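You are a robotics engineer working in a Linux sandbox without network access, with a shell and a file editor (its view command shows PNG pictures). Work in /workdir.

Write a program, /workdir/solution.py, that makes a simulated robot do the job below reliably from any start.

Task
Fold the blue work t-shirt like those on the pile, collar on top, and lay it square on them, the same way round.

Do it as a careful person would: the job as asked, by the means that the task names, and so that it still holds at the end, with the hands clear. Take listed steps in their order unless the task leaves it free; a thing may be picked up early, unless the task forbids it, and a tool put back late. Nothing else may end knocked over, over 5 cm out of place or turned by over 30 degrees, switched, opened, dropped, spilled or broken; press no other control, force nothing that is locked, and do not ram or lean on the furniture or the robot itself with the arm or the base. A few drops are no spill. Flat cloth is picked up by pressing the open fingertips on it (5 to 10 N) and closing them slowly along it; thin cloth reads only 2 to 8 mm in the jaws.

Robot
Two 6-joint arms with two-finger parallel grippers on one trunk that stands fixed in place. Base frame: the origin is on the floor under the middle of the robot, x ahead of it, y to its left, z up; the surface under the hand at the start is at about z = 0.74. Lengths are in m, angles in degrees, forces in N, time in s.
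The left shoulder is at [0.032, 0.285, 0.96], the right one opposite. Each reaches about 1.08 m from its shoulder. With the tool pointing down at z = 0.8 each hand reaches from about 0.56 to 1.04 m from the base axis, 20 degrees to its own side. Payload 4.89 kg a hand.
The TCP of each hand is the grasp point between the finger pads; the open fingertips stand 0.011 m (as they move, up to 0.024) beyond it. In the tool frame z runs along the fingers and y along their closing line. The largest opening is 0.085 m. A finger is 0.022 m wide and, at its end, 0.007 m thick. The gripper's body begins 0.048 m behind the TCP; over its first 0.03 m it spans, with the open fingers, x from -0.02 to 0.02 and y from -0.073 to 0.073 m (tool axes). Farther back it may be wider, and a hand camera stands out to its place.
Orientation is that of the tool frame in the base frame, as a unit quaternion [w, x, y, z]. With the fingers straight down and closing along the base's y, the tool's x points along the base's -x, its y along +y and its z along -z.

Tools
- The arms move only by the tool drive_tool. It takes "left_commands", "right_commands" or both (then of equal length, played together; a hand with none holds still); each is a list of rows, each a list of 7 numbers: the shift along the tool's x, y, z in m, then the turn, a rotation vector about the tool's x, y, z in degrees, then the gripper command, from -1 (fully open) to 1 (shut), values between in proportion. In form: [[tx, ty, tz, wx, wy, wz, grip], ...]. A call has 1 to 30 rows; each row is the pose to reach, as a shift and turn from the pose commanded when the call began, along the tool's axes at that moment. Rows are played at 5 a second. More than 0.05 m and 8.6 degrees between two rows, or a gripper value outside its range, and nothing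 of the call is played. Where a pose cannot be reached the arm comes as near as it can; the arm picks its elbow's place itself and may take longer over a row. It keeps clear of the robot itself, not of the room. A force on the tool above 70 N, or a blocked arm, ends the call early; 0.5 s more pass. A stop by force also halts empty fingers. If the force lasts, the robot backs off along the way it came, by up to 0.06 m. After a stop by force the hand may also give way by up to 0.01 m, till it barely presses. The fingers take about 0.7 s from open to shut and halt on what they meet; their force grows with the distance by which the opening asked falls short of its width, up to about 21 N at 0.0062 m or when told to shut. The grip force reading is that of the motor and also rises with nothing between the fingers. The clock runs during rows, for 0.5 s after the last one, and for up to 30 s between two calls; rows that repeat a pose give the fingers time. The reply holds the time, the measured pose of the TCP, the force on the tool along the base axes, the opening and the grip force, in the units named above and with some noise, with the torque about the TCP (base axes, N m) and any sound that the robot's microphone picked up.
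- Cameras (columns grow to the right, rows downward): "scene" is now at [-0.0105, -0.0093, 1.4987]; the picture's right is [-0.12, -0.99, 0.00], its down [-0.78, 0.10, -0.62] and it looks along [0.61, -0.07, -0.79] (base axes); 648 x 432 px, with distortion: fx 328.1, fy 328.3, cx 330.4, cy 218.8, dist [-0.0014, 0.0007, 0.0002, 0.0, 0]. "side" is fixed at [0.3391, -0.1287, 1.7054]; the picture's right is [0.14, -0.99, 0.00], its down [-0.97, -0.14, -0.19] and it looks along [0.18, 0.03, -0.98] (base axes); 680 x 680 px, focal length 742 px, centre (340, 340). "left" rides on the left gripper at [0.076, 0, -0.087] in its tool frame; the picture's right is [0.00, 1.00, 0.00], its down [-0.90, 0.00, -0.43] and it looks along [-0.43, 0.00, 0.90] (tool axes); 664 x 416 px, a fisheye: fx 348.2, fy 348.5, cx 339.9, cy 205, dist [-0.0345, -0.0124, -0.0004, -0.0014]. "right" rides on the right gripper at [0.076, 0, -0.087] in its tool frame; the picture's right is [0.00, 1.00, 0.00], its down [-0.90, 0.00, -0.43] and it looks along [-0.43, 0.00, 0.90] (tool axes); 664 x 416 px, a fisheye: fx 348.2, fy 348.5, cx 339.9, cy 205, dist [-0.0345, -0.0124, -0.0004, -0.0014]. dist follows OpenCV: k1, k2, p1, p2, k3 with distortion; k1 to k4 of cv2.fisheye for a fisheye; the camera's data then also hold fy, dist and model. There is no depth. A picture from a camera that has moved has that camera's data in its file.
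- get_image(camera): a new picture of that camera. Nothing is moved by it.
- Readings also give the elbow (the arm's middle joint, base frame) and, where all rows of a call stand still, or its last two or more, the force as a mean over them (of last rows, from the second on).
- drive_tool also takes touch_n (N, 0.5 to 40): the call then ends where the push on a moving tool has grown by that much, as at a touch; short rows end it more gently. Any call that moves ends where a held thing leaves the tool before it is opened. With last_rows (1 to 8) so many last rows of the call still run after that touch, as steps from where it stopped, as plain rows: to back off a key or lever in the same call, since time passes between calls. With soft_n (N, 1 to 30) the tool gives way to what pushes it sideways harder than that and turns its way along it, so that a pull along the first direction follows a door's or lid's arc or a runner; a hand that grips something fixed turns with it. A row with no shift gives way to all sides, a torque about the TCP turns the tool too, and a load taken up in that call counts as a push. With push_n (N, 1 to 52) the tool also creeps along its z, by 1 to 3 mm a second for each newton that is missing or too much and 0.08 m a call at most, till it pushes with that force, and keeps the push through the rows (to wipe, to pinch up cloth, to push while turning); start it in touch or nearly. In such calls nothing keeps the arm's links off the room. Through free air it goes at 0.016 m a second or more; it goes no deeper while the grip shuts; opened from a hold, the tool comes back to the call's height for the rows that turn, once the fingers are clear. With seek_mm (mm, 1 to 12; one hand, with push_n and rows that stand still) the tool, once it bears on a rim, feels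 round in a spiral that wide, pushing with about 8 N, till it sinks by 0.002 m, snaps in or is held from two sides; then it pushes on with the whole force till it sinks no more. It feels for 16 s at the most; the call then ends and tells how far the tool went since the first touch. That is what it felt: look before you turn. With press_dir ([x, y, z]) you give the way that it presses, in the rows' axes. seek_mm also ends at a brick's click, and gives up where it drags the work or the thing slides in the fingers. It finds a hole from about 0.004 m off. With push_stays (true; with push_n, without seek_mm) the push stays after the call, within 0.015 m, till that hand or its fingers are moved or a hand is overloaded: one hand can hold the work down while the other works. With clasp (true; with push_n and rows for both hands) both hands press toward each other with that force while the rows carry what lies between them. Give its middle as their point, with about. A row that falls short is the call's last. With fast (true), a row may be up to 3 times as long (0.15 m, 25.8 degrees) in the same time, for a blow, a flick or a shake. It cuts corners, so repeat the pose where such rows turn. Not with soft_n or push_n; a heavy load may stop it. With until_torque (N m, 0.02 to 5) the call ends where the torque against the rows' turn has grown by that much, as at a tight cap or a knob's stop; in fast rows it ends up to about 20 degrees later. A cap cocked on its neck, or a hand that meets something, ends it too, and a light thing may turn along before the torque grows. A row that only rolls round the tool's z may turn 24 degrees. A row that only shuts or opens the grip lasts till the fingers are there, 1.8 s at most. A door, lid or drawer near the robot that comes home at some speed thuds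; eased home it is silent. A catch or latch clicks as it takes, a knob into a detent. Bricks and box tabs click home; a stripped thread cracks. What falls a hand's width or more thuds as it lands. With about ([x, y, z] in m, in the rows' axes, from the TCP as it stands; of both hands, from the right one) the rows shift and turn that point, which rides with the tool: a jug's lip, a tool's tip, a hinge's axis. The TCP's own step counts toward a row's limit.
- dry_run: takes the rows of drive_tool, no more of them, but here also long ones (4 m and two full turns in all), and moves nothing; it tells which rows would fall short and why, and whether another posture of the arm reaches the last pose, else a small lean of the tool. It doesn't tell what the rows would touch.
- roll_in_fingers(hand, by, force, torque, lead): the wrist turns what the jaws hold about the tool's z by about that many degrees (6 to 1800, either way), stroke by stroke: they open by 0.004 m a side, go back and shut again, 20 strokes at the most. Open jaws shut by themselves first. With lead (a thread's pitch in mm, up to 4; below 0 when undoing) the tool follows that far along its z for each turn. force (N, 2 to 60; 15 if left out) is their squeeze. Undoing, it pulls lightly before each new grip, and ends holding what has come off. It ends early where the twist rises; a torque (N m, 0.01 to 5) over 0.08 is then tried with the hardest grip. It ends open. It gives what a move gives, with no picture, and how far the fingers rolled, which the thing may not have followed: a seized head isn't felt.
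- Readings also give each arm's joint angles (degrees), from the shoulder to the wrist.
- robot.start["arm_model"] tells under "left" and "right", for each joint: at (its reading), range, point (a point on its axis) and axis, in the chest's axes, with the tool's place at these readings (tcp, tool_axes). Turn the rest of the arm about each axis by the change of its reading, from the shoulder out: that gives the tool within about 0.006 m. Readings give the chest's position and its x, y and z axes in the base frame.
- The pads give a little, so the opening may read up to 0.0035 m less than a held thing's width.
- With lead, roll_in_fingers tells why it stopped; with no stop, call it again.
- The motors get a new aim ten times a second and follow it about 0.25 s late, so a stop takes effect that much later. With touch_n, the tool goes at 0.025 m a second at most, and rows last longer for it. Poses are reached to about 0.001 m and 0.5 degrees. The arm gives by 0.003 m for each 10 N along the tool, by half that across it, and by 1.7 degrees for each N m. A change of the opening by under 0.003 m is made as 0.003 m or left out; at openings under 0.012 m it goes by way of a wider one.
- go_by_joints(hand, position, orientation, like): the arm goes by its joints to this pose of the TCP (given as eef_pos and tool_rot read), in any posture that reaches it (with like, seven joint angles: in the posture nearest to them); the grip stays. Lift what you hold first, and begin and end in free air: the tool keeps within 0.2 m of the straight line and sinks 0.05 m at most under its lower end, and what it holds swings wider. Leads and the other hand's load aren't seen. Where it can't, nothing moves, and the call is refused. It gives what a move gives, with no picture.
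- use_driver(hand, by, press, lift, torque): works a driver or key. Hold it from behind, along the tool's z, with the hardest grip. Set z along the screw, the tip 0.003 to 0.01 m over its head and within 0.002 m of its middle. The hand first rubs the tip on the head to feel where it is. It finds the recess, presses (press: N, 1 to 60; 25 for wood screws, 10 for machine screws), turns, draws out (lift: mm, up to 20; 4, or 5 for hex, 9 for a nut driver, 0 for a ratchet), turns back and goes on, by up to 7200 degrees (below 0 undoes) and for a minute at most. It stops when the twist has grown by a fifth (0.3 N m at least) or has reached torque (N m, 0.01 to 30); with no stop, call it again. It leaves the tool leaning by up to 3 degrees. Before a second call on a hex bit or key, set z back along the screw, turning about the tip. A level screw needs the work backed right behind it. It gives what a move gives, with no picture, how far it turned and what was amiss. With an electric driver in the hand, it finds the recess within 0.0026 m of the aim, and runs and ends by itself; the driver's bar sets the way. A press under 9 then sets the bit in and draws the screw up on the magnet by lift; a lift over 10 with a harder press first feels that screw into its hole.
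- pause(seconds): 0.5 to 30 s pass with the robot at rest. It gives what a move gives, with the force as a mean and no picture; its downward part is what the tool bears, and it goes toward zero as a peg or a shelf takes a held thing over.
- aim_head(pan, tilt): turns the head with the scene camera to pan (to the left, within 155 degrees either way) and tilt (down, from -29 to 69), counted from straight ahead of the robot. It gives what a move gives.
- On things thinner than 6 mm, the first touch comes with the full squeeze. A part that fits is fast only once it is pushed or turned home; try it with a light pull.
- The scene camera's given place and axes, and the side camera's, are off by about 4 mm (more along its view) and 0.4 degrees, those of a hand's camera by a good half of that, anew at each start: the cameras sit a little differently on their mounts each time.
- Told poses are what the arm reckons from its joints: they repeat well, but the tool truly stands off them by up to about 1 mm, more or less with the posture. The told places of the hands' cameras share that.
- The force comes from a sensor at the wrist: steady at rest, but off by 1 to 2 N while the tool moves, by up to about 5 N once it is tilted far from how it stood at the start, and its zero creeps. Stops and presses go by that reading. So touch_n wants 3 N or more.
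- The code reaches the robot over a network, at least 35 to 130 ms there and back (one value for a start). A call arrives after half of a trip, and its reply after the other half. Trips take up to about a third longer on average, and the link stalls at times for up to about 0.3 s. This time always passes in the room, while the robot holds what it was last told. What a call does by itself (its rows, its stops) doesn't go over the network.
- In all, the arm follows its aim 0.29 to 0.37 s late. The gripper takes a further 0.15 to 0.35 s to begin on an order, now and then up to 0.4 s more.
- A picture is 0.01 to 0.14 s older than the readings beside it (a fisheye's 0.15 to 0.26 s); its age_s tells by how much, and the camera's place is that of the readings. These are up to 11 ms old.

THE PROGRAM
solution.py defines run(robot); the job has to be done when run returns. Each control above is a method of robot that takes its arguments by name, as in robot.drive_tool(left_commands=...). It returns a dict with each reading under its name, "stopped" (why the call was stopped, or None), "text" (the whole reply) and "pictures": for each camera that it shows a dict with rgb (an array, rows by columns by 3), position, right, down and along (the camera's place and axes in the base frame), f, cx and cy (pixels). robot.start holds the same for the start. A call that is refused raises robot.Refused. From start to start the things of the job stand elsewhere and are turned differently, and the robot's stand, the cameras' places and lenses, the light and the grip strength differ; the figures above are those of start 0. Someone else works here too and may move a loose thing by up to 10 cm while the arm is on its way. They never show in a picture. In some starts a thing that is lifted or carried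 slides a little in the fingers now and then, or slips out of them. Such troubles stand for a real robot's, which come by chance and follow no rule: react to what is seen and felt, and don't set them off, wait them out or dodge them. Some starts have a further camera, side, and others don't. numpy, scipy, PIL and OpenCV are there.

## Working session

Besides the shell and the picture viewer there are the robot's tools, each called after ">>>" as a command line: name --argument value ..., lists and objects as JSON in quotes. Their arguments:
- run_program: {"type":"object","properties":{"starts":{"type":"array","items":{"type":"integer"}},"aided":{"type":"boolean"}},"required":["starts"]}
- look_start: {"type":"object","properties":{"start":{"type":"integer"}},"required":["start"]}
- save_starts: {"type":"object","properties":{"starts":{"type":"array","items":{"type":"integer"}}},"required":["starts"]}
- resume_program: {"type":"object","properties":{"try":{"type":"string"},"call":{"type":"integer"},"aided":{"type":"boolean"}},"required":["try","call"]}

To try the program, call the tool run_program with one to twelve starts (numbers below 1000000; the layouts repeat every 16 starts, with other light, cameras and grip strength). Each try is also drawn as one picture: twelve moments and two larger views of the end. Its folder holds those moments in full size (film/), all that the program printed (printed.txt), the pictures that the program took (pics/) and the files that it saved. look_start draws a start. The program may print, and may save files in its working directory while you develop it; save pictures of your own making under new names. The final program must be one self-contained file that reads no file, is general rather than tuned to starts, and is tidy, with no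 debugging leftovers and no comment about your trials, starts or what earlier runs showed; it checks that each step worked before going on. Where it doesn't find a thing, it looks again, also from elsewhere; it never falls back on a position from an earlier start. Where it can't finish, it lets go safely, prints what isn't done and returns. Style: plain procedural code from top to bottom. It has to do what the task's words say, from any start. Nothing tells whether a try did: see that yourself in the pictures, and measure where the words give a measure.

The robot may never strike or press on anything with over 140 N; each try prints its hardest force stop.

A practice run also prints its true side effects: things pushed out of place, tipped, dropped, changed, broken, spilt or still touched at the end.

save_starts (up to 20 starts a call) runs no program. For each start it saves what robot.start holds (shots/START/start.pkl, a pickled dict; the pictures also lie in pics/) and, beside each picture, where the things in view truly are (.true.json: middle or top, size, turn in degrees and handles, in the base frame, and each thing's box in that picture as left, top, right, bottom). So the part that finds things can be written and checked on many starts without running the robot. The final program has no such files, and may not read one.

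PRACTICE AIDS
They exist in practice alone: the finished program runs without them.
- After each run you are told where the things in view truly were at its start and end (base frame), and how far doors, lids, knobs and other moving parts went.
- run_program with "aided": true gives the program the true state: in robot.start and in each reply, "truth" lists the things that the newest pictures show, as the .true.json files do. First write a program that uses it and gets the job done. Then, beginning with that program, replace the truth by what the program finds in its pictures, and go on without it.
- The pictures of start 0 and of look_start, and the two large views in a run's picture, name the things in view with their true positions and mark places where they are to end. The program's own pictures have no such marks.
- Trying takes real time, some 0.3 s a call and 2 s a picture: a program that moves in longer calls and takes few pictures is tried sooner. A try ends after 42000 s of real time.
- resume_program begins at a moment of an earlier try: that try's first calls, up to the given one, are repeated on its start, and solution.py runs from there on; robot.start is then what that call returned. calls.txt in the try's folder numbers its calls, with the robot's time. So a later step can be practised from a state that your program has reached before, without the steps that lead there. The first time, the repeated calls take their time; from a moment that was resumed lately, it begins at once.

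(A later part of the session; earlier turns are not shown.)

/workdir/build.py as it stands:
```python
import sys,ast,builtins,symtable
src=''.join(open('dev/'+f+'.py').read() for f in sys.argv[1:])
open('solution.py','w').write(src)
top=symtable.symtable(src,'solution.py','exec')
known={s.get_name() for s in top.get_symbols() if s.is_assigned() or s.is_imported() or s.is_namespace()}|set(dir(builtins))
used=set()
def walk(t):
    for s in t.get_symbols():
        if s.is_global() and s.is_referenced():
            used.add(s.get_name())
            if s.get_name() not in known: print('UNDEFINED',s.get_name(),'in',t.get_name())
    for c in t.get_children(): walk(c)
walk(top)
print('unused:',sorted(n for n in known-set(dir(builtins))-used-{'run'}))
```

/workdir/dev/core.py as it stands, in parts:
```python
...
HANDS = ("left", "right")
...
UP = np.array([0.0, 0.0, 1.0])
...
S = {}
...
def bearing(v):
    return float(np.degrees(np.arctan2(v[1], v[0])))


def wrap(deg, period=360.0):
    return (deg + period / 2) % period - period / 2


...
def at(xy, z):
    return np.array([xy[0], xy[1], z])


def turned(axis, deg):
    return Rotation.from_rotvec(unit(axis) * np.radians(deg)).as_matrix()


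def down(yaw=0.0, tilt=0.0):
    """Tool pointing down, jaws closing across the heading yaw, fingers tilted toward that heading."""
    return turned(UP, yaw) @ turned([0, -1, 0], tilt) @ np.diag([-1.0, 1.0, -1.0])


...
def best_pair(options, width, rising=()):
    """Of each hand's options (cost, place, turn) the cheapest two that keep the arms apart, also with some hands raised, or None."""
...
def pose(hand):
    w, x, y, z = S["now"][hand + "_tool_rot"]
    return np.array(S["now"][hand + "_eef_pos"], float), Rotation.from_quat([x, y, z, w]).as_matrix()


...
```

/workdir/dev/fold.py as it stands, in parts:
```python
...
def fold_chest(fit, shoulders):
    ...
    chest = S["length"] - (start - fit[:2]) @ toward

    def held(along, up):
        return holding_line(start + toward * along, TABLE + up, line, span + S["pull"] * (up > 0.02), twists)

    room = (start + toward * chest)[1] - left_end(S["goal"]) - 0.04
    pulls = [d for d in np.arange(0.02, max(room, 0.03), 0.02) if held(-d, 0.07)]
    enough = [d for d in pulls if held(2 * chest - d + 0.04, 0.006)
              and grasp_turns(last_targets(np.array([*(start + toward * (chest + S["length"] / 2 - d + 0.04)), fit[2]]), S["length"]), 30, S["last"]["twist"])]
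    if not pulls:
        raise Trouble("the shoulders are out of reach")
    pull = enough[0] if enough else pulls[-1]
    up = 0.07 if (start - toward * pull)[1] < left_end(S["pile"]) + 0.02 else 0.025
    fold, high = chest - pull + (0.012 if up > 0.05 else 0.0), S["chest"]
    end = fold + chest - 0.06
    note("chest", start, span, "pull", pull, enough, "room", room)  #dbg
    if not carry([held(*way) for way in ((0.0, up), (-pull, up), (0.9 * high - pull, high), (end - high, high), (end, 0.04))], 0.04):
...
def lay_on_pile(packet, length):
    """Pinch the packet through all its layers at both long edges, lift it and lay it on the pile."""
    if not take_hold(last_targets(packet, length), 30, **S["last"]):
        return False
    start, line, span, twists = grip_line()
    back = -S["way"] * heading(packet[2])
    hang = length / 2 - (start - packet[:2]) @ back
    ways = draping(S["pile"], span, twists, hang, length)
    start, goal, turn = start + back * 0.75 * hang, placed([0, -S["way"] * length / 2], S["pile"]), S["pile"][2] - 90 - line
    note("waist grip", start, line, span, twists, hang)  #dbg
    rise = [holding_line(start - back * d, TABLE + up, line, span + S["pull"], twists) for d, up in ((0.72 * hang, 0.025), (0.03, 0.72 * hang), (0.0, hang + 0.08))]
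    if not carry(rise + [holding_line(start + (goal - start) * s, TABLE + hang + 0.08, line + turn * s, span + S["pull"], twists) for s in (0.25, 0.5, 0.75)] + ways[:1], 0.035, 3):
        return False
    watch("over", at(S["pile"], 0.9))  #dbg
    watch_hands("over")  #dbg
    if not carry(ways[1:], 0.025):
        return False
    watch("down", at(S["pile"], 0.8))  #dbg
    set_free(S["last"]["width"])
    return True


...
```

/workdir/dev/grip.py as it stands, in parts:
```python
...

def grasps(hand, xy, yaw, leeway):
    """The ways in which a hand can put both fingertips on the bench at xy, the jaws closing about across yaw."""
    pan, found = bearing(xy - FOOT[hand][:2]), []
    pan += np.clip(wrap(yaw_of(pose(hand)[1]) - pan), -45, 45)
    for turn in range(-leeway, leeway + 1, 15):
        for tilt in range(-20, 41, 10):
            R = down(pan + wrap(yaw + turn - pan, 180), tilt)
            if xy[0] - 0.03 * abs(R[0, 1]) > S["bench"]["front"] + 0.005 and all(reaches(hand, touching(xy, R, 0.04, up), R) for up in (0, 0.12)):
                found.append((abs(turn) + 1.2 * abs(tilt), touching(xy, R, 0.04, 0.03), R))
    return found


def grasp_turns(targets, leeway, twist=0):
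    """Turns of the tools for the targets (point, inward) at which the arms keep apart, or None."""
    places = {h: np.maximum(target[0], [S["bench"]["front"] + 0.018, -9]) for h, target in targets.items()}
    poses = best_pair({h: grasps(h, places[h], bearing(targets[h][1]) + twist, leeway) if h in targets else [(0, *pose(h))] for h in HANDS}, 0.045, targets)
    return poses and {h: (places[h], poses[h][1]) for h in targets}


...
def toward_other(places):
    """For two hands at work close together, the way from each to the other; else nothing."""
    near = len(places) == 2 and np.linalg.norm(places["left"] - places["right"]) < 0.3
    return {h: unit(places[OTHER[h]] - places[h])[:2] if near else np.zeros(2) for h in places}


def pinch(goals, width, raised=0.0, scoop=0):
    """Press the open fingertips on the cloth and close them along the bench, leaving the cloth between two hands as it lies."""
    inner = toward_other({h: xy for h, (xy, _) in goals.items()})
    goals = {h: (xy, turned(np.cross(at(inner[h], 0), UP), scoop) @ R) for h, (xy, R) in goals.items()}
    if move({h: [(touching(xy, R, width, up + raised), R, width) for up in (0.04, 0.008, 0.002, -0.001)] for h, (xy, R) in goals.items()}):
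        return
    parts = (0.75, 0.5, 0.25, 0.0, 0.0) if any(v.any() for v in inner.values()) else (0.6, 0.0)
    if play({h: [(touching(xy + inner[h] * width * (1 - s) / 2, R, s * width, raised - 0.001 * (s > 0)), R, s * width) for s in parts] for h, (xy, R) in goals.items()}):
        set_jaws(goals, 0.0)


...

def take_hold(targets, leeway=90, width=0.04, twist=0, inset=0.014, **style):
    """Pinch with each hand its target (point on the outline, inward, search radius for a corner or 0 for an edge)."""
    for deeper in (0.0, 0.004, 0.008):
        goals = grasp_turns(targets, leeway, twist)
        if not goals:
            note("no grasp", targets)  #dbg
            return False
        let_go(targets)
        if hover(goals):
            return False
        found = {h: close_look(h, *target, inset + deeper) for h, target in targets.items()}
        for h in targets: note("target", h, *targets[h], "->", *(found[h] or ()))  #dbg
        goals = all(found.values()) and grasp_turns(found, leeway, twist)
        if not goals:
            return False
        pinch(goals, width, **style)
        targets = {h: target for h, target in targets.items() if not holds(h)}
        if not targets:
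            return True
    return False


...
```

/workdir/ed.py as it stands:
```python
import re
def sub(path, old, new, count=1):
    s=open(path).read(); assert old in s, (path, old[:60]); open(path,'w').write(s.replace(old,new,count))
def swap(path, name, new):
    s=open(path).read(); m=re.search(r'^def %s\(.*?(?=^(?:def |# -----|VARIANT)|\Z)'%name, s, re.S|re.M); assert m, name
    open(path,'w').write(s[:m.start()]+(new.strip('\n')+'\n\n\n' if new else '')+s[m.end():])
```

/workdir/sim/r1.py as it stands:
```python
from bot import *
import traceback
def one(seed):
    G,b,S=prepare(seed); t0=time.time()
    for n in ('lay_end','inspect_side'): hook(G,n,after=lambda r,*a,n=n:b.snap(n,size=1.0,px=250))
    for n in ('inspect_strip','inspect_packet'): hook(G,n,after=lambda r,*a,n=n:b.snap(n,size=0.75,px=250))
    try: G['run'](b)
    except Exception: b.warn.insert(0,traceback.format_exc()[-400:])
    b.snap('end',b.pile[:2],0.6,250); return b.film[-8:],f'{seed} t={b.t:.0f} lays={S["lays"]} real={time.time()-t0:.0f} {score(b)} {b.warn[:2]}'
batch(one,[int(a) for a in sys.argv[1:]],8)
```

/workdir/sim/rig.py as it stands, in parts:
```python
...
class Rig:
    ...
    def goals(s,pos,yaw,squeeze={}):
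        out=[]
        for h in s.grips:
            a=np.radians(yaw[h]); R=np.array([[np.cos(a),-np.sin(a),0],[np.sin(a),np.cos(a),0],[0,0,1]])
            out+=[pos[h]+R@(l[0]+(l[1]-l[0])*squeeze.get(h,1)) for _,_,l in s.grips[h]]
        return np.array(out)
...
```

```bash
cd /workdir && for s in 19 20; do echo == $s; grep -v "truth\|   pic" /tmp/s$s/log.txt | cut -c1-170 | sed -n '/^hanging/,$p' | sed -n 6,34p; done; sed -n 1,200p sim/bot.py | cut -c1-260 | head -120
```

```text
== 19
t=27.0 n=8 real=0 | l [0.94  0.447 0.84 ] F[0.0, 0.0, 0.0] w=0.004 | r [0.612 0.237 0.882] F[0.0, 0.0, 0.0] w=0.045
target right [0.612, 0.237] [0.684, -0.729] 0 -> [0.617, 0.231] [0.684, -0.729]
t=28.9 n=5 real=0 | l [0.94  0.447 0.84 ] F[0.0, 0.0, 0.0] w=0.004 | r [0.617 0.231 0.762] F[0.0, 0.0, 0.0] w=0.04
t=30.4 n=2 real=0 | l [0.94  0.447 0.84 ] F[0.0, 0.0, 0.0] w=0.004 | r [0.617 0.231 0.764] F[0.0, 0.0, 0.0] w=0.004
t=33.8 n=13 real=1 | l [0.55  0.404 1.392] F[0.0, -0.6, -0.4] w=0.004 | r [ 0.55  -0.201  1.408] F[-0.0, 0.6, -0.6] w=0.004
t=36.6 n=6 real=1 | l [0.55  0.456 1.392] F[-0.0, -3.6, -0.2] w=0.004 | r [ 0.55  -0.252  1.408] F[0.0, 3.6, -0.7] w=0.004
hanging 0.496 56 0.709
t=42.5 n=19 real=1 | l [1.091 0.547 0.796] F[-1.2, -3.7, -0.2] w=0.004 | r [ 1.016 -0.15   0.802] F[-1.5, 4.0, -0.5] w=0.004
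t=44.6 n=7 real=1 | l [0.955 0.536 0.776] F[-0.8, -2.1, 2.5] w=0.004 | r [ 1.026 -0.138  0.773] F[-1.9, 2.7, -0.1] w=0.004
t=46.0 n=1 real=0 | l [0.955 0.536 0.776] F[0.0, 0.0, 0.0] w=0.045 | r [ 1.026 -0.138  0.773] F[0.0, 0.0, 0.0] w=0.045
t=49.3 n=13 real=0 | l [0.815 0.599 1.01 ] F[0.0, 0.0, 0.0] w=0.085 | r [0.815 0.009 1.01 ] F[0.0, 0.0, 0.0] w=0.085
side [0.841, -0.158, 83.521] guess [0.895, -0.181, 90.0] faults [0.152, -0.716, 1.257, -0.54] face True
t=52.2 n=9 real=0 | l [0.42 0.62 1.05] F[0.0, 0.0, 0.0] w=0.045 | r [ 0.42 -0.4   1.05] F[0.0, 0.0, 0.0] w=0.045
t=54.6 n=8 real=0 | l [0.42 0.62 1.05] F[0.0, 0.0, 0.0] w=0.045 | r [0.568 0.001 0.882] F[0.0, 0.0, 0.0] w=0.045
target right [0.555, 0.001] [1.0, 0.0] 0.05 ->
t=58.3 n=7 real=0 | l [0.722 0.252 1.04 ] F[0.0, 0.0, 0.0] w=0.085 | r [ 0.42 -0.4   1.05] F[0.0, 0.0, 0.0] w=0.045
tips [(-96, 39), (-131, 4), (-121, 7), (-114, 8), (-72, 39), (-105, 5), (-179, 1), (-85, -4), (-80, 0), (110, 76), (161, 5), (148, 1), (130, 8), (123, 5), (119, 7), (114,
t=60.6 n=7 real=0 | l [0.42 0.62 1.05] F[0.0, 0.0, 0.0] w=0.045 | r [ 0.42 -0.4   1.05] F[0.0, 0.0, 0.0] w=0.045
t=62.9 n=8 real=0 | l [0.42 0.62 1.05] F[0.0, 0.0, 0.0] w=0.045 | r [ 0.762 -0.139  0.882] F[0.0, 0.0, 0.0] w=0.045
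target right [0.762, -0.139] [0.213, 0.977] 0 -> [0.764, -0.132] [0.213, 0.977]
t=64.8 n=5 real=0 | l [0.42 0.62 1.05] F[0.0, 0.0, 0.0] w=0.045 | r [ 0.764 -0.132  0.762] F[0.0, 0.0, 0.0] w=0.04
t=66.4 n=2 real=1 | l [0.42 0.62 1.05] F[0.0, 0.0, 0.0] w=0.045 | r [ 0.764 -0.132  0.764] F[0.1, 0.2, -0.0] w=0.004
t=70.5 n=17 real=1 | l [0.42 0.62 1.05] F[0.0, 0.0, 0.0] w=0.045 | r [0.66  0.079 1.56 ] F[0.0, 0.0, -1.0] w=0.004
hanging 0.756 0 0.0
t=74.8 n=11 real=1 | l [0.42 0.62 1.05] F[0.0, 0.0, 0.0] w=0.045 | r [ 0.66  -0.121  1.276] F[-0.0, 0.1, -0.7] w=0.004
t=78.7 n=9 real=1 | l [0.644 0.236 0.882] F[0.0, 0.0, 0.0] w=0.045 | r [ 0.66  -0.121  1.276] F[-0.0, 0.1, -0.7] w=0.004
target left [0.644, 0.236] [0.0, -1.0] 0.06 -> [0.632, 0.225] [-0.313, -0.95]
t=80.8 n=6 real=1 | l [0.632 0.225 0.762] F[0.0, 0.0, 0.0] w=0.04 | r [ 0.66  -0.121  1.276] F[-0.0, 0.1, -0.7] w=0.004
t=82.4 n=2 real=0 | l [0.632 0.225 0.764] F[0.0, -0.1, -0.1] w=0.004 | r [ 0.66  -0.121  1.276] F[-0.0, 0.1, -0.7] w=0.004
== 20
t=27.4 n=9 real=0 | l [0.94  0.452 0.84 ] F[0.0, 0.0, 0.0] w=0.004 | r [0.564 0.269 0.884] F[0.0, 0.0, 0.0] w=0.045
target right [0.558, 0.273] [0.772, -0.635] 0 -> [0.561, 0.271] [0.772, -0.635]
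t=29.3 n=5 real=0 | l [0.94  0.452 0.84 ] F[0.0, 0.0, 0.0] w=0.004 | r [0.567 0.266 0.764] F[0.0, 0.0, 0.0] w=0.04
t=30.8 n=2 real=0 | l [0.94  0.452 0.84 ] F[0.0, 0.0, 0.0] w=0.004 | r [0.568 0.266 0.767] F[0.0, 0.0, 0.0] w=0.004
t=34.1 n=13 real=1 | l [0.5   0.421 1.391] F[0.0, -1.1, -0.4] w=0.004 | r [ 0.5   -0.184  1.408] F[-0.0, 1.1, -0.6] w=0.004
t=36.7 n=6 real=1 | l [0.5   0.466 1.391] F[0.0, -4.2, -0.3] w=0.004 | r [ 0.5   -0.229  1.408] F[-0.0, 4.2, -0.7] w=0.004
hanging 0.564 163 0.695
t=42.8 n=20 real=2 | l [1.09  0.55  0.795] F[-1.3, -4.3, -0.2] w=0.004 | r [ 1.016 -0.134  0.802] F[-1.3, 4.3, -0.5] w=0.004
t=45.1 n=8 real=1 | l [0.955 0.54  0.776] F[-1.4, -3.1, 2.9] w=0.004 | r [ 1.026 -0.122  0.773] F[-2.1, 3.2, -0.2] w=0.004
t=46.5 n=1 real=0 | l [0.955 0.54  0.776] F[0.0, 0.0, 0.0] w=0.045 | r [ 1.026 -0.122  0.773] F[0.0, 0.0, 0.0] w=0.045
t=50.0 n=14 real=1 | l [0.815 0.616 1.01 ] F[0.0, 0.0, 0.0] w=0.085 | r [0.815 0.026 1.01 ] F[0.0, 0.0, 0.0] w=0.085
side [0.789, -0.144, 79.99] guess [0.895, -0.164, 90.0] faults [0.589, -0.6, 0.909, -0.834] face True
t=52.5 n=5 real=1 | l [0.766 0.546 0.882] F[0.0, 0.0, 0.0] w=0.045 | r [ 0.649 -0.086  0.882] F[0.0, 0.0, 0.0] w=0.045
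target left [0.766, 0.546] [-0.174, -0.985] 0 -> [0.762, 0.522] [-0.174, -0.985]
target right [0.649, -0.086] [-0.173, 0.985] 0 -> [0.646, -0.067] [-0.173, 0.985]
t=54.6 n=5 real=1 | l [0.762 0.522 0.762] F[0.0, 0.0, 0.0] w=0.04 | r [ 0.646 -0.067  0.762] F[0.0, 0.0, 0.0] w=0.04
t=56.2 n=2 real=1 | l [0.762 0.522 0.764] F[0.0, 0.0, -0.0] w=0.004 | r [ 0.646 -0.067  0.764] F[0.4, 0.4, 0.3] w=0.004
t=59.5 n=13 real=1 | l [0.5   0.417 1.35 ] F[-0.0, -0.5, -0.3] w=0.004 | r [ 0.5   -0.184  1.45 ] F[0.0, 0.5, -0.7] w=0.004
t=61.8 n=6 real=1 | l [0.5   0.458 1.35 ] F[-0.0, -3.6, 0.1] w=0.004 | r [ 0.5   -0.225  1.45 ] F[0.0, 3.6, -1.1] w=0.004
hanging 0.476 0 0.682
t=66.6 n=19 real=2 | l [1.052 0.544 0.802] F[-0.9, -3.3, -0.4] w=0.004 | r [ 1.047 -0.135  0.798] F[-6.3, 4.9, -0.7] w=0.004
t=68.1 n=4 real=1 | l [1.062 0.531 0.773] F[-0.8, -2.2, -0.3] w=0.004 | r [ 1.05  -0.127  0.772] F[-6.0, 3.8, -0.2] w=0.004
t=69.4 n=1 real=0 | l [1.062 0.531 0.773] F[0.0, 0.0, 0.0] w=0.045 | r [ 1.05  -0.127  0.772] F[0.0, 0.0, 0.0] w=0.045
t=71.6 n=7 real=1 | l [0.852 0.616 1.01 ] F[0.0, 0.0, 0.0] w=0.085 | r [0.852 0.026 1.01 ] F[0.0, 0.0, 0.0] w=0.085
side [0.833, -0.146, 77.473] guess [0.932, -0.164, 90.0] faults [1.412, -0.464, 1.047, -1.044] face False
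t=74.5 n=9 real=0 | l [0.42 0.62 1.05] F[0.0, 0.0, 0.0] w=0.045 | r [ 0.42 -0.4   1.05] F[0.0, 0.0, 0.0] w=0.045
t=76.8 n=8 real=0 | l [0.42 0.62 1.05] F[0.0, 0.0, 0.0] w=0.045 | r [0.518 0.023 0.882] F[0.0, 0.0, 0.0] w=0.045
target right [0.507, 0.023] [1.0, 0.0] 0.05 -> [0.52, 0.031] [0.984, 0.177]
t=78.7 n=5 real=0 | l [0.42 0.62 1.05] F[0.0, 0.0, 0.0] w=0.045 | r [0.52  0.031 0.762] F[0.0, 0.0, 0.0] w=0.04
"""Stand-in robot with my own cloth; runs solution.py closed loop."""
import pickle, sys, os, copy, time, json, glob, inspect, numpy as np, cv2
sys.path.insert(0,'/workdir/sim')
from scipy.spatial.transform import Rotation, Slerp
from rig import *
PILES={0:(0.542,-0.512,-89),1:(0.465,-0.241,-71),2:(0.532,-0.461,-87),3:(0.775,-0.39,-92),4:(0.81,-0.41,-75),5:(0.538,-0.479,-95),6:(0.538,-0.295,-103),7:(0.562,-0.878,-107),8:(0.42,-0.468,-83),9:(0.607,-0.564,-104),10:(0.64,-0.262,-100),11:(0.626,-0.464,-73),
HEAPS=[(0.54,-0.075),(0.53,0.131),(0.553,0.116),(0.806,0.199),(0.699,0.151),(0.486,0.077),(0.563,0.177),(0.563,-0.425),(0.531,0.072),(0.567,-0.054),(0.629,0.141),(0.591,0.018),(0.705,0.064),(0.548,-0.001),(0.704,-0.127),(0.524,0.122)]
BENCH=[(.26,.74),(.20,.93),(.25,.84),(.55,.94),(.50,.89),(.21,.78),(.26,.8),(.31,.40),(.21,.80),(.36,.74),(.30,.94),(.31,.83),(.40,.79),(.25,.80),(.40,.69),(.25,.8)]
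class Refused(Exception): pass
def load(path='/workdir/solution.py'):
    G={}; exec(compile(open(path).read(),'<solution>','exec'),G); return G
def params(seed):
    g=np.random.default_rng(seed+1000); lu=lambda a,b:float(np.exp(g.uniform(np.log(a),np.log(b))))
    return dict(stretch=lu(120,400),shear=lu(40,150),bend=lu(4e-6,2e-5),mu=g.uniform(0.5,0.9),mu_self=g.uniform(0.4,0.9),drag=g.uniform(1.5,3.5))
def heap(seed):
    f=f'/tmp/heap{seed}.npy'
    if not os.path.exists(f):
        g=np.random.default_rng(seed); r=Rig(bend=2e-5,mu_self=0.9); c=r.c; c.flat([0,0,g.uniform(0,360)],g.random()<0.5)
        r.pinch({'left':(c.point((g.uniform(-.2,.2),g.uniform(0.1,0.6))),0)}); r.go(left=[0,0,1.5],speed=0.5); r.wait(1)
        r.go(left=[*g.uniform(-.06,.06,2),0.82],speed=0.5); r.release(wait=2); np.save(f,c.X-[*(c.X.min(0)+c.X.max(0))[:2]/2,0])
    return np.load(f)
class Bot:
    Refused=Refused
    def __init__(s,G,seed,**par):
        s.G=G; s.seed=seed; k=s.k=seed%16; s.rng=np.random.default_rng(seed); s.par={**params(seed),**par}; s.c=c=Cloth(**s.par)
        s.start=pickle.load(open(f'/workdir/shots/{k}/start.pkl','rb')); s.pile=np.array(PILES[k])+[0,0,90]; s.home=s.pile.copy(); c.pile(s.pile)
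        s.bench={'front':BENCH[k][0],'back':BENCH[k][0]+0.79,'left':BENCH[k][1],'right':s.pile[1]-0.47}; c.e['PAR'][8:10]=BENCH[k]
        c.X[:]=heap(seed)+[*HEAPS[k],0]; c.advance(200)
        s.t=0; s.P={}; s.w={h:0.085 for h in H}; s.grips={}; s.w0={}; s.F={h:np.zeros(3) for h in H}; s.calls=0; s.film=[]; s.warn=[]
        for h in H:
            w,x,y,z=s.start[h+'_tool_rot']; s.P[h]=(np.array(s.start[h+'_eef_pos']),Rotation.from_quat([x,y,z,w]).as_matrix())
        s.aim=dict(s.P); s.want=dict(s.w); s.slip=0
        s.cams=copy.deepcopy(s.start['pictures']); s.gaze=s.start['head pan, tilt']; s.err={n:(s.rng.normal(0,0.002,3)*q,Rotation.from_rotvec(s.rng.normal(0,0.25,3)*q,degrees=True).as_matrix()) for n,q in(('scene',1),('side',1),('left',.55),('right',.55))}
        s.restart()
    def restart(s): s.start={**s.start,**s.reply({n:s.get_image(n)['pictures'][n] for n in('scene','left','right')})}
    def truth(s):
        p=lambda *uv:s.c.point(uv).round(3).tolist()
        return [{'name':'blue','centre':[*HEAPS[s.k],0.78],'own_corners':[p(-.237,.674),p(.237,.674),p(-.365,.157),p(.365,.157)],'neck':p(0,.025),'top_z':round(float(s.c.X[:,2].max()),3)},{'name':'folded','centre':s.pile[:2].tolist(),'yaw':s.pile[2]-90}]
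    def reply(s,pics={},stopped=None):
        r={'stopped':stopped,'time_s':s.t,'text':'','pictures':pics,'truth':s.truth() if pics else []}
        for h,(p,R) in s.P.items():
            x,y,z,w=Rotation.from_matrix(R).as_quat()
            r.update({h+'_eef_pos':p.copy(),h+'_tool_rot':[w,x,y,z],h+'_grip_width':round(max(s.w[h],0.004 if s.grips.get(h) else 0),4),h+'_wrist_force':s.F[h].round(1).tolist()})
        return r
    def tip(s,h): p,R=s.P[h]; return p+R[:,2]*s.G['fingertip'](s.w[h])
    def floor(s,xy):
        a=np.radians(s.pile[2]); d=xy[:2]-s.pile[:2]
        return 0.779 if abs(d@[np.cos(a),np.sin(a)])<0.186 and abs(d@[-np.sin(a),np.cos(a)])<0.143 else T
    def sync(s): s.c.set_pins([(k,w) for h in s.grips for k,w,*_ in s.grips[h]])
    def tick(s):
        for h in H:
            (p,R),(pa,Ra)=s.P[h],s.aim[h]; q=0.33; old=s.tip(h)
            if np.abs(pa-p).max()+np.abs(Ra-R).max()>1e-6:
                s.P[h]=(p+(pa-p)*q,R@Rotation.from_rotvec(Rotation.from_matrix(R.T@Ra).as_rotvec()*q).as_matrix())
            dw=np.clip(s.want[h]-s.w[h],-0.004,0.004); tip=s.tip(h); R=s.P[h][1]; fl=s.floor(tip); low=tip[2]-0.011*abs(R[2,0])-fl
            if dw<-1e-4 and h not in s.grips and low<0.005 and s.want[h]<s.w[h]-0.003:
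                yaw=s.G['yaw_of'](R); a=np.radians(yaw); Y=R.T@np.array([[np.cos(a),-np.sin(a),0],[np.sin(a),np.cos(a),0],[0,0,1]]); base=np.array([*tip[:2],fl])
                s.grips[h]=[(k,w,Y@l[0]+R.T@(base-tip),Y@l[1]+R.T@(base-tip)) for k,w,l in grab(s.c,base,yaw,s.w[h])]; s.w0[h]=s.w[h]; s.sync()
            if h in s.grips and dw>1e-4 and s.w[h]>0.008 and (low>0.003 or s.w[h]>=s.w0[h]-0.002 or s.want[h]-s.w[h]<0.0045): del s.grips[h]; s.sync()
            if s.grips.get(h) and tip[2]>T+0.1 and s.rng.random()<s.slip*0.04: s.grips[h]=[]; s.sync(); s.warn.append(f'slip {h} {s.t:.0f}')
            s.w[h]+=dw; tip=s.tip(h)
            if tip[2]<0.765:
                a=np.radians(s.pile[2]); ax,ay=np.array([np.cos(a),np.sin(a)]),np.array([-np.sin(a),np.cos(a)])
                f=np.array([tip[:2]+R[:2,1]*g*(s.w[h]/2+0.004) for g in(-1,1)])-s.pile[:2]; u,v=f@ax,f@ay; pen=0.154-np.abs(v)
                if (np.abs(u)<0.186).all() and pen.max()>0:
                    if pen.max()>0.03: s.warn.append(f'{h} hit the pile {s.t:.0f}')
                    else:
                        sg=-np.sign(v[0]); shift=ay*sg*pen.max(); turn=np.degrees((pen[1]-pen[0])*sg/(u[1]-u[0]+1e-9))*(abs(u[1]-u[0])>0.05)*0.3*(pen.min()>-0.01)
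                        on=s.c.X[:,2]>0.777; on&=np.linalg.norm(s.c.X[:,:2]-s.pile[:2],axis=1)<0.28
                        if on.mean()>0.8: b=np.radians(turn); s.c.X[:,:2]=(s.c.X[:,:2]-s.pile[:2])@np.array([[np.cos(b),np.sin(b)],[-np.sin(b),np.cos(b)]])+s.pile[:2]+shift
                        s.pile=s.pile+[*shift,turn]; s.c.pile(s.pile)
        goal=[]
        for h in s.grips:
            q=np.clip(1-s.w[h]/s.w0[h],0,1); tip=s.tip(h); goal+=[tip+s.P[h][1]@(a+(b-a)*q) for _,_,a,b in s.grips[h]]
        goal=np.array(goal).reshape(-1,3)
        if len(goal): goal[:,2]=np.maximum(goal[:,2],[s.floor(g)+0.0013 for g in goal])
        f=s.c.advance(10,goal); i=0; s.F={h:np.zeros(3) for h in H}
        for h in s.grips: s.F[h]=f[i:i+len(s.grips[h])].sum(0).astype(float); i+=len(s.grips[h])
        s.t+=0.04
    def idle(s,t):
        for _ in range(int(round(t/0.04))): s.tick()
    def drive_tool(s,left_commands=None,right_commands=None,fast=False,touch_n=None,**k):
        cm={h:c for h,c in (('left',left_commands),('right',right_commands)) if c}; G=s.G
        assert len({len(c) for c in cm.values()})==1
        n=len(next(iter(cm.values()))); assert 1<=n<=30
        P0=dict(s.aim); lim=3 if fast else 1; F0=dict(s.F); why=None; s.idle(0.12)
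        for i in range(n):
            legs={}; dur=0.2
            for h,c in cm.items():
                p0,R0=P0[h]; p=p0+R0@np.array(c[i][:3]); R=R0@Rotation.from_rotvec(c[i][3:6],degrees=True).as_matrix()
                spin=Rotation.from_matrix(s.aim[h][1].T@R).as_rotvec(); d=np.linalg.norm(p-s.aim[h][0]); a=np.degrees(np.linalg.norm(spin))
                if d>0.05*lim+1e-3 or a>8.6*lim+0.2: raise Refused(f'row {i} {h} {d:.3f} {a:.1f}')
                legs[h]=(*s.aim[h],p,spin); s.want[h]=(1-c[i][6])/2*0.085; po=G['posture'](h,p,R)
                if touch_n: dur=max(dur,d/0.025)
                if d<0.012 and abs(s.want[h]-s.w[h])>0.004: dur=max(dur,0.2+abs(s.want[h]-s.w[h])/0.1)
                if po['span']>0.817 or po['span']<0.15 or abs(po['roll'])>178: s.warn.append(f"reach {h} {p.round(3)} {po['span']:.3f} {po['roll']:.0f} {s.where()}")
            m=int(round(dur/0.04))
            for q in np.arange(1,m+1)/m:
                for h,(p0,R0,p,spin) in legs.items(): s.aim[h]=(p0+(p-p0)*q,R0@Rotation.from_rotvec(spin*q).as_matrix())
                s.tick()
                if touch_n and any(-(s.F[h]-F0[h])@G['unit'](l[2]-l[0])>touch_n*0.7 for h,l in legs.items()): why='touch'; break
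            cl=G['gap'](*(G['beads'](G['limbs'](h,*s.aim[h],s.w[h])) for h in H))
            if cl<0.003: s.warn.append(f'clearance {cl:.3f} {s.aim["left"][0].round(2)} {s.aim["right"][0].round(2)} {s.where()}')
            if why: break
        s.idle(0.6); s.calls+=1
        for h in H: s.P[h]=s.aim[h]
        return s.reply(stopped=why)
    def where(s): return '>'.join(f.function for f in inspect.stack(0)[::-1] if f.filename=='<solution>')
    def aim_head(s,pan,tilt): s.gaze=(pan,tilt); s.idle(1.2); return s.reply()
    def pause(s,seconds): s.idle(seconds); return s.reply()
    def get_image(s,camera):
        G=s.G; told=dict(s.cams[camera])
        if camera=='scene':
            pan,tilt=np.radians(s.gaze); al=np.array([np.cos(pan)*np.cos(tilt),np.sin(pan)*np.cos(tilt),-np.sin(tilt)]); ri=np.array([np.sin(pan),-np.cos(pan),0])
            told.update(along=al,right=ri,down=np.cross(al,ri))
        elif camera in s.P:
            p,R=s.P[camera]; told.update(position=p+R@[0.076,0,-0.087],right=R@[0,1,0],down=R@[-0.903,0,-0.43],along=R@[-0.43,0,0.903])
        c=dict(told); dp,dR=s.err[camera]; c['position']=np.array(c['position'])+dp
        for a in('right','down','along'): c[a]=dR@c[a]
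        Hh,W=c['rgb'].shape[:2]
```

```bash
cd /workdir && python3 - <<'E'
from ed import sub, swap
sub('dev/grip.py','''    poses = best_pair({h: grasps(h, places[h], bearing(targets[h][1]) + twist, leeway) if h in targets else [(0, *pose(h))] for h in HANDS}, 0.045, targets)
''','''    shut = {h: places[h] + 0.018 * way for h, way in toward_other(places).items()}
    poses = best_pair({h: grasps(h, shut[h], bearing(targets[h][1]) + twist, leeway) if h in targets else [(0, *pose(h))] for h in HANDS}, 0.045, targets)
''')
sub('dev/fold.py','''    start, goal, turn = start + back * 0.75 * hang, placed''','''    peel = 0.75 * hang if S["way"] > 0 else 0.08
    start, goal, turn = start + back * peel, placed''')
sub('dev/fold.py','''((0.72 * hang, 0.025), (0.03, 0.72 * hang), (0.0, hang + 0.08))''','''((0.96 * peel, 0.025), (0.04 * peel, 0.72 * hang), (0.0, hang + 0.08))''')
E
python3 build.py core shape survey grip spread fold
cd sim && export OMP_NUM_THREADS=1 OPENBLAS_NUM_THREADS=1 && time python3 r4.py 0 1 2 3 5 6 7 8 9 11 13 14 2>&1 | cut -c1-330
```

```text
unused: ['clearance']
0 t=66 real=28 far -1.0 near +2.3 left +0.4 right +0.2 neck +1.2 fill 0.91 front 1.00 top 5.3 home [0. 0. 0.] [] ['pile goal [0.542, -0.512, 1.0]\n'] (1, 0.1)
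1 t=66 real=23 far +1.0 near +1.7 left +0.4 right +0.3 neck +0.9 fill 0.94 front 1.00 top 5.3 home [0. 0. 0.] ['reach right [0.739 0.306 0.807] 0.826 53 run>lay_on_pile>take_hold>pinch>move>play', 'reach right [0.739 0.306 0.775] 0.825 53 run>lay_on_pile>take_hold>pinch>move>play'] ['pile goal [0.465, -0.241, 19.0]\n'] (1, 0.1)
2 t=67 real=22 far +1.8 near +2.5 left +2.4 right +0.4 neck +5.7 fill 0.90 front 1.00 top 5.5 home [0. 0. 0.] ['clearance 0.001 [ 0.36 -0.34  0.85] [ 0.37 -0.58  0.85] run>lay_on_pile>set_free>play', 'clearance -0.008 [ 0.36 -0.34  0.9 ] [ 0.37 -0.58  0.85] run>withdraw>move>play'] ['pile goal [0.532, -0.461, 3.0]\n'] (-1, 0.1)
3 t=86 real=30 far -1.1 near +1.8 left +0.3 right +1.7 neck +0.9 fill 0.94 front 1.00 top 6.9 home [-0.    -0.001  0.   ] [] ['pile goal [0.775, -0.35, -2.0]\n'] (1, 0.1)
5 t=66 real=23 far -0.3 near -0.6 left -0.3 right -0.5 neck +2.7 fill 0.88 front 1.00 top 9.5 home [0. 0. 0.] ['reach right [0.722 0.341 0.807] 0.824 54 run>lay_on_pile>take_hold>pinch>move>play', 'reach right [0.722 0.341 0.775] 0.824 54 run>lay_on_pile>take_hold>pinch>move>play'] ['pile goal [0.538, -0.479, -5.0]\n'] (1, 0.1)
6 t=67 real=24 far -1.3 near +0.6 left +3.0 right +1.3 neck +3.6 fill 0.89 front 1.00 top 5.9 home [0. 0. 0.] [] ['pile goal [0.538, -0.295, -13.0]\n'] (-1, 0.1)
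7 t=94 real=28 far +1.8 near +1.1 left +0.1 right +0.4 neck +0.6 fill 0.92 front 1.00 top 4.3 home [ 0.008 -0.001  0.01 ] ['reach right [0.728 0.339 0.807] 0.820 50 run>lay_on_pile>take_hold>pinch>move>play', 'reach right [0.728 0.339 0.775] 0.821 50 run>lay_on_pile>take_hold>pinch>move>play'] ['pile goal [0.562, -0.538, 5.0]\n'
8 t=88 real=26 far +0.3 near +2.6 left -0.6 right -0.1 neck +0.2 fill 0.93 front 1.00 top 4.5 home [0. 0. 0.] [] ['pile goal [0.42, -0.218, 7.0]\n'] (1, 0.18)
9 t=87 real=42 far -0.3 near +0.6 left -0.7 right +1.9 neck +0.4 fill 0.90 front 1.00 top 6.6 home [ 0.006 -0.005 -0.289] [] ['pile goal [0.607, -0.404, 5.0]\n'] (-1, 0.18)
11 t=66 real=24 far -0.9 near -0.1 left +0.1 right -0.8 neck +0.8 fill 0.93 front 1.00 top 5.8 home [0. 0. 0.] [] ['pile goal [0.626, -0.464, 17.0]\n'] (1, 0.18)
13 t=67 real=25 far -0.4 near +0.9 left +1.6 right +0.5 neck -2.2 fill 0.88 front 1.00 top 4.8 home [0. 0. 0.] ['reach right [0.745 0.341 0.833] 0.818 44 run>lay_on_pile>take_hold>pinch>move>play', 'reach right [0.744 0.341 0.807] 0.831 50 run>lay_on_pile>take_hold>pinch>move>play'] ['pile goal [0.592, -0.432, 13.0]\n'] (1, 0.18
14 t=90 real=25 far -1.9 near +2.1 left +1.7 right +2.3 neck +2.5 fill 0.85 front 1.00 top 7.5 home [ 0.002  0.    -0.106] [] ['pile goal [0.727, -0.391, 22.0]\n'] (-1, 0.18)
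real	2m59.406s
user	5m43.678s
sys	0m1.247s
```

```bash
cd /workdir && python3 - <<'E'
from ed import sub, swap
sub('dev/grip.py','def grasps(hand, xy, yaw, leeway):','def grasps(hand, xy, yaw, leeway, slant=np.eye(3)):')
sub('dev/grip.py','R = down(pan + wrap(yaw + turn - pan, 180), tilt)','R = slant @ down(pan + wrap(yaw + turn - pan, 180), tilt)')
swap('dev/grip.py','grasp_turns','''
def grasp_turns(targets, leeway, twist=0, scoop=0):
    """Turns of the tools for the targets (point, inward) at which the arms keep apart, or None."""
    places = {h: np.maximum(target[0], [S["bench"]["front"] + 0.018, -9]) for h, target in targets.items()}
    options = {h: [(0, *pose(h))] for h in HANDS}
    for h, inner in toward_other(places).items():
        options[h] = grasps(h, places[h] + 0.018 * inner, bearing(targets[h][1]) + twist, leeway, turned(np.cross(at(inner, 0), UP), scoop))
    poses = best_pair(options, 0.045, targets)
    return poses and {h: (places[h], poses[h][1]) for h in targets}
''')
sub('dev/grip.py','def pinch(goals, width, raised=0.0, scoop=0):','def pinch(goals, width, raised=0.0):')
sub('dev/grip.py','''    goals = {h: (xy, turned(np.cross(at(inner[h], 0), UP), scoop) @ R) for h, (xy, R) in goals.items()}
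''','')
sub('dev/grip.py','inset=0.014, **style):','inset=0.014, raised=0.0, scoop=0):')
sub('dev/grip.py','goals = grasp_turns(targets, leeway, twist)','goals = grasp_turns(targets, leeway, twist, scoop)')
sub('dev/grip.py','grasp_turns(found, leeway, twist)','grasp_turns(found, leeway, twist, scoop)')
sub('dev/grip.py','pinch(goals, width, **style)','pinch(goals, width, raised)')
sub('dev/fold.py','30, S["last"]["twist"])]','30, S["last"]["twist"], S["last"].get("scoop", 0))]')
E
python3 build.py core shape survey grip spread fold
cd sim && export OMP_NUM_THREADS=1 OPENBLAS_NUM_THREADS=1 && time python3 r4.py 1 5 7 13 2>&1 | cut -c1-330; python3 r1.py 0 1 2 7 2>&1 | cut -c1-330
```

```text
unused: ['clearance']
1 t=65 real=21 far +0.9 near +1.4 left -0.7 right +0.6 neck -0.8 fill 0.91 front 0.99 top 4.4 home [0. 0. 0.] [] ['pile goal [0.465, -0.241, 19.0]\n'] (1, 0.1)
5 t=66 real=23 far +1.0 near -0.3 left +0.6 right -0.8 neck +0.8 fill 0.95 front 1.00 top 4.5 home [0. 0. 0.] ['reach right [0.74  0.342 0.884] 0.817 37 run>lay_on_pile>take_hold>hover>move>play', 'reach right [0.74  0.342 0.884] 0.817 37 run>lay_on_pile>take_hold>hover>move>play'] ['pile goal [0.538, -0.479, -5.0]\n'] (1, 0.1)
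7 t=94 real=27 far +1.3 near +0.9 left +1.9 right -0.7 neck +2.5 fill 0.92 front 1.00 top 3.4 home [ 0.008 -0.001  0.01 ] [] ['pile goal [0.562, -0.538, 5.0]\n'] (1, 0.18)
13 t=67 real=23 far +0.7 near +0.6 left +1.0 right -0.1 neck -1.3 fill 0.89 front 1.00 top 9.8 home [0. 0. 0.] [] ['pile goal [0.592, -0.432, 13.0]\n'] (1, 0.18)
/workdir/sim/bot.py:165: RuntimeWarning: invalid value encountered in scalar divide
  return f"far {100*(u.max()-.186):+.1f} near {100*(-u.min()-.186):+.1f} left {100*(v.max()-.143):+.1f} right {100*(-v.min()-.143):+.1f} neck {100*(n@[-np.sin(a),np.cos(a)]):+.1f} fill {m.sum()/np.prod(box[1]):.2f} front {(o[...,3]<0).sum()/m.sum():.2f} top {100*(c.X[:,2].max()-0.779):.1f}"
the shirt could not be spread out
the shirt could not be spread out
the shirt could not be spread out
the shirt could not be spread out
0 t=202 lays=7 real=63 far +32.0 near -11.8 left +67.1 right -31.5 neck +54.6 fill 0.68 front 0.57 top 1.7 []
1 t=212 lays=7 real=94 far +26.8 near -28.2 left +66.0 right -39.1 neck +29.7 fill nan front nan top 10.5 []
2 t=190 lays=6 real=56 far +39.2 near -14.1 left +72.6 right -41.4 neck +79.8 fill 0.62 front 1.00 top 3.9 []
7 t=189 lays=8 real=50 far -20.1 near +18.7 left +79.3 right -62.0 neck +90.5 fill nan front nan top 11.2 []
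real	0m51.091s
user	1m36.318s
sys	0m0.744s
```

View /workdir/v/m0.png

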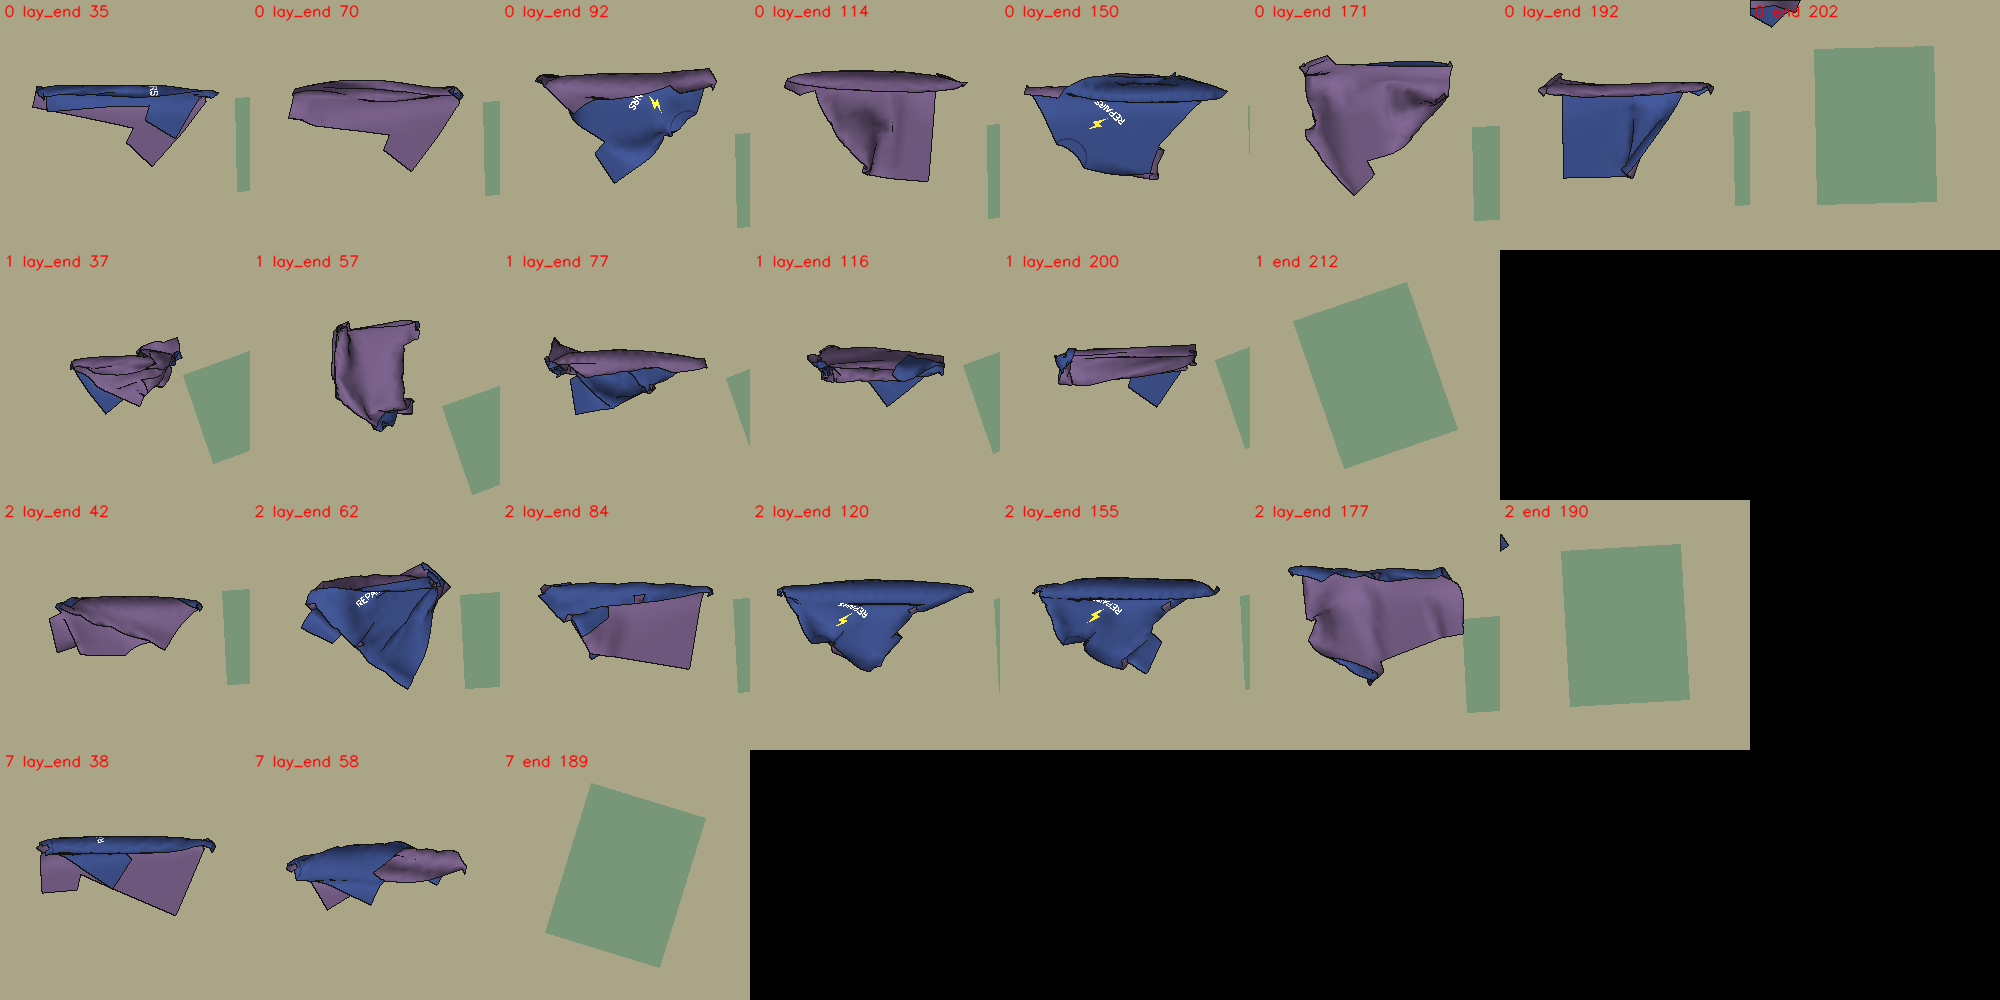

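```bash
cd /workdir && for s in 0 2 7; do echo == $s; grep -v "^t=\|truth\|   pic" /tmp/s$s/log.txt | cut -c1-150 | tail -42; done
```

```text
== 0
variant 0 {'first': 'left', 'sleeve': 0.075, 'chest': 0.1, 'way': 1, 'shoulder inset': 0.02, 'last': {'width': 0.04, 'twist': 90, 'inset': 0.028, 'rai
pile goal [0.542, -0.512, 1.0]
tips [(-146, 91), (-164, 62), (-171, 58), (-130, 0), (-114, 3), (-152, 6), (-102, 6), (136, 81), (-91, 3), (144, 48), (-179, 0), (-5, 71), (160, 5), (
target left [0.365, -0.208] [0.913, 0.409] 0.02 -> [0.392, -0.186] [0.932, 0.362]
hanging 0.744 0 0.0
target right [0.432, 0.054] [0.0, 1.0] 0.06 -> [0.431, 0.062] [0.084, 0.996]
hanging 0.38 0 0.701
target left [0.46, -0.031] [1.0, 0.0] 0.06 ->
hanging 0.64 0 0.0
target left [0.592, 0.17] [0.0, -1.0] 0.06 -> [0.569, 0.144] [0.178, -0.984]
hanging 0.388 0 0.657
target right [0.456, -0.073] [1.0, 0.0] 0.06 -> [0.482, -0.068] [0.975, 0.224]
hanging 0.56 176 0.668
target left [0.537, 0.115] [1.0, 0.0] 0.06 -> [0.576, 0.104] [0.946, -0.325]
hanging 0.52 2 0.733
target right [0.504, -0.109] [1.0, 0.0] 0.06 ->
hanging 0.708 0 0.0
target right [0.44, -0.087] [0.0, 1.0] 0.06 -> [0.446, -0.08] [-0.284, 0.959]
hanging 0.416 184 0.813
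target left [0.446, 0.017] [1.0, 0.0] 0.06 -> [0.429, -0.011] [0.902, 0.431]
hanging 0.608 0 0.593
target right [0.466, 0.105] [1.0, 0.0] 0.06 -> [0.486, 0.12] [0.993, 0.117]
hanging 0.452 0 0.684
target left [0.468, 0.244] [1.0, 0.0] 0.06 ->
TROUBLE the shirt could not be spread out
== 2
variant 2 {'first': 'left', 'sleeve': 0.11, 'chest': 0.1, 'way': -1, 'shoulder inset': 0.02, 'last': {'width': 0.04, 'twist': 0, 'inset': 0.018, 'rais
pile goal [0.532, -0.461, 3.0]
tips [(-102, 33), (-129, 6), (-90, 43), (-138, 6), (-120, 5), (140, 41), (91, 53), (106, 27), (5, 36), (-20, 3), (128, -5), (120, -6), (-7, 6), (83, 1
target left [0.534, -0.122] [0.349, 0.937] 0 -> [0.538, -0.109] [0.349, 0.937]
hanging 0.564 0 0.0
target right [0.525, 0.026] [0.0, 1.0] 0.06 -> [0.514, 0.027] [0.245, 0.969]
hanging 0.28 0 0.571
target left [0.471, 0.102] [1.0, 0.0] 0.06 -> [0.477, 0.067] [0.996, 0.092]
hanging 0.384 223 0.471
target right [0.352, -0.084] [1.0, 0.0] 0.06 -> [0.361, -0.076] [0.971, 0.239]
hanging 0.372 0 0.699
target left [0.446, -0.105] [1.0, 0.0] 0.06 ->
hanging 0.78 34 0.0
target left [0.443, 0.078] [0.0, -1.0] 0.06 -> [0.42, 0.053] [0.343, -0.939]
hanging 0.376 244 0.782
target right [0.449, 0.209] [1.0, 0.0] 0.06 ->
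hanging 0.716 260 0.0
target right [0.598, 0.086] [0.0, 1.0] 0.06 -> [0.577, 0.079] [-0.079, 0.997]
hanging 0.368 231 0.734
target left [0.415, 0.079] [1.0, 0.0] 0.06 -> [0.406, 0.04] [0.98, 0.201]
hanging 0.532 0 0.615
target right [0.489, 0.07] [1.0, 0.0] 0.06 -> [0.492, 0.075] [1.0, 0.009]
TROUBLE the shirt could not be spread out
== 7
variant 7 {'first': 'right', 'sleeve': 0.11, 'chest': 0.18, 'way': 1, 'shoulder inset': 0.02, 'last': {'width': 0.05, 'twist': 90, 'inset': 0.017, 'ra
pile goal [0.562, -0.538, 5.0]
tips [(-146, 70), (-81, 88), (-133, 3), (-120, 6), (-155, 20), (-108, 5), (-97, 3), (-166, 6), (176, 0), (-13, 74), (166, 7), (143, 23), (131, 19), (-
target right [0.404, -0.535] [0.858, 0.513] 0.02 -> [0.419, -0.526] [0.862, 0.507]
hanging 0.692 0 0.0
target left [0.654, 0.081] [0.0, -1.0] 0.06 -> [0.653, 0.065] [0.086, -0.996]
hanging 0.404 0 0.694
target right [0.502, -0.271] [1.0, 0.0] 0.06 -> [0.541, -0.258] [0.932, 0.362]
hanging 0.22 0 0.703
target left [0.424, 0.105] [1.0, 0.0] 0.06 ->
hanging 0.868 244 0.0
target left [0.644, 0.042] [0.0, -1.0] 0.06 ->
target left [0.642, 0.042] [0.0, -1.0] 0.06 ->
hanging 0.868 231 0.0
target left [0.687, 0.032] [0.0, -1.0] 0.06 ->
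target left [0.687, 0.032] [0.0, -1.0] 0.06 ->
hanging 0.868 245 0.0
target left [0.683, 0.033] [0.0, -1.0] 0.06 ->
target left [0.722, 0.036] [0.0, -1.0] 0.06 ->
hanging 0.868 238 0.0
target left [0.706, 0.062] [0.0, -1.0] 0.06 ->
target left [0.706, 0.062] [0.0, -1.0] 0.06 ->
hanging 0.868 278 0.0
target left [0.66, 0.08] [0.0, -1.0] 0.06 ->
target left [0.658, 0.078] [0.0, -1.0] 0.06 ->
hanging 0.868 277 0.0
target left [0.586, 0.05] [0.0, -1.0] 0.06 ->
target left [0.583, 0.05] [0.0, -1.0] 0.06 ->
TROUBLE the shirt could not be spread out
```

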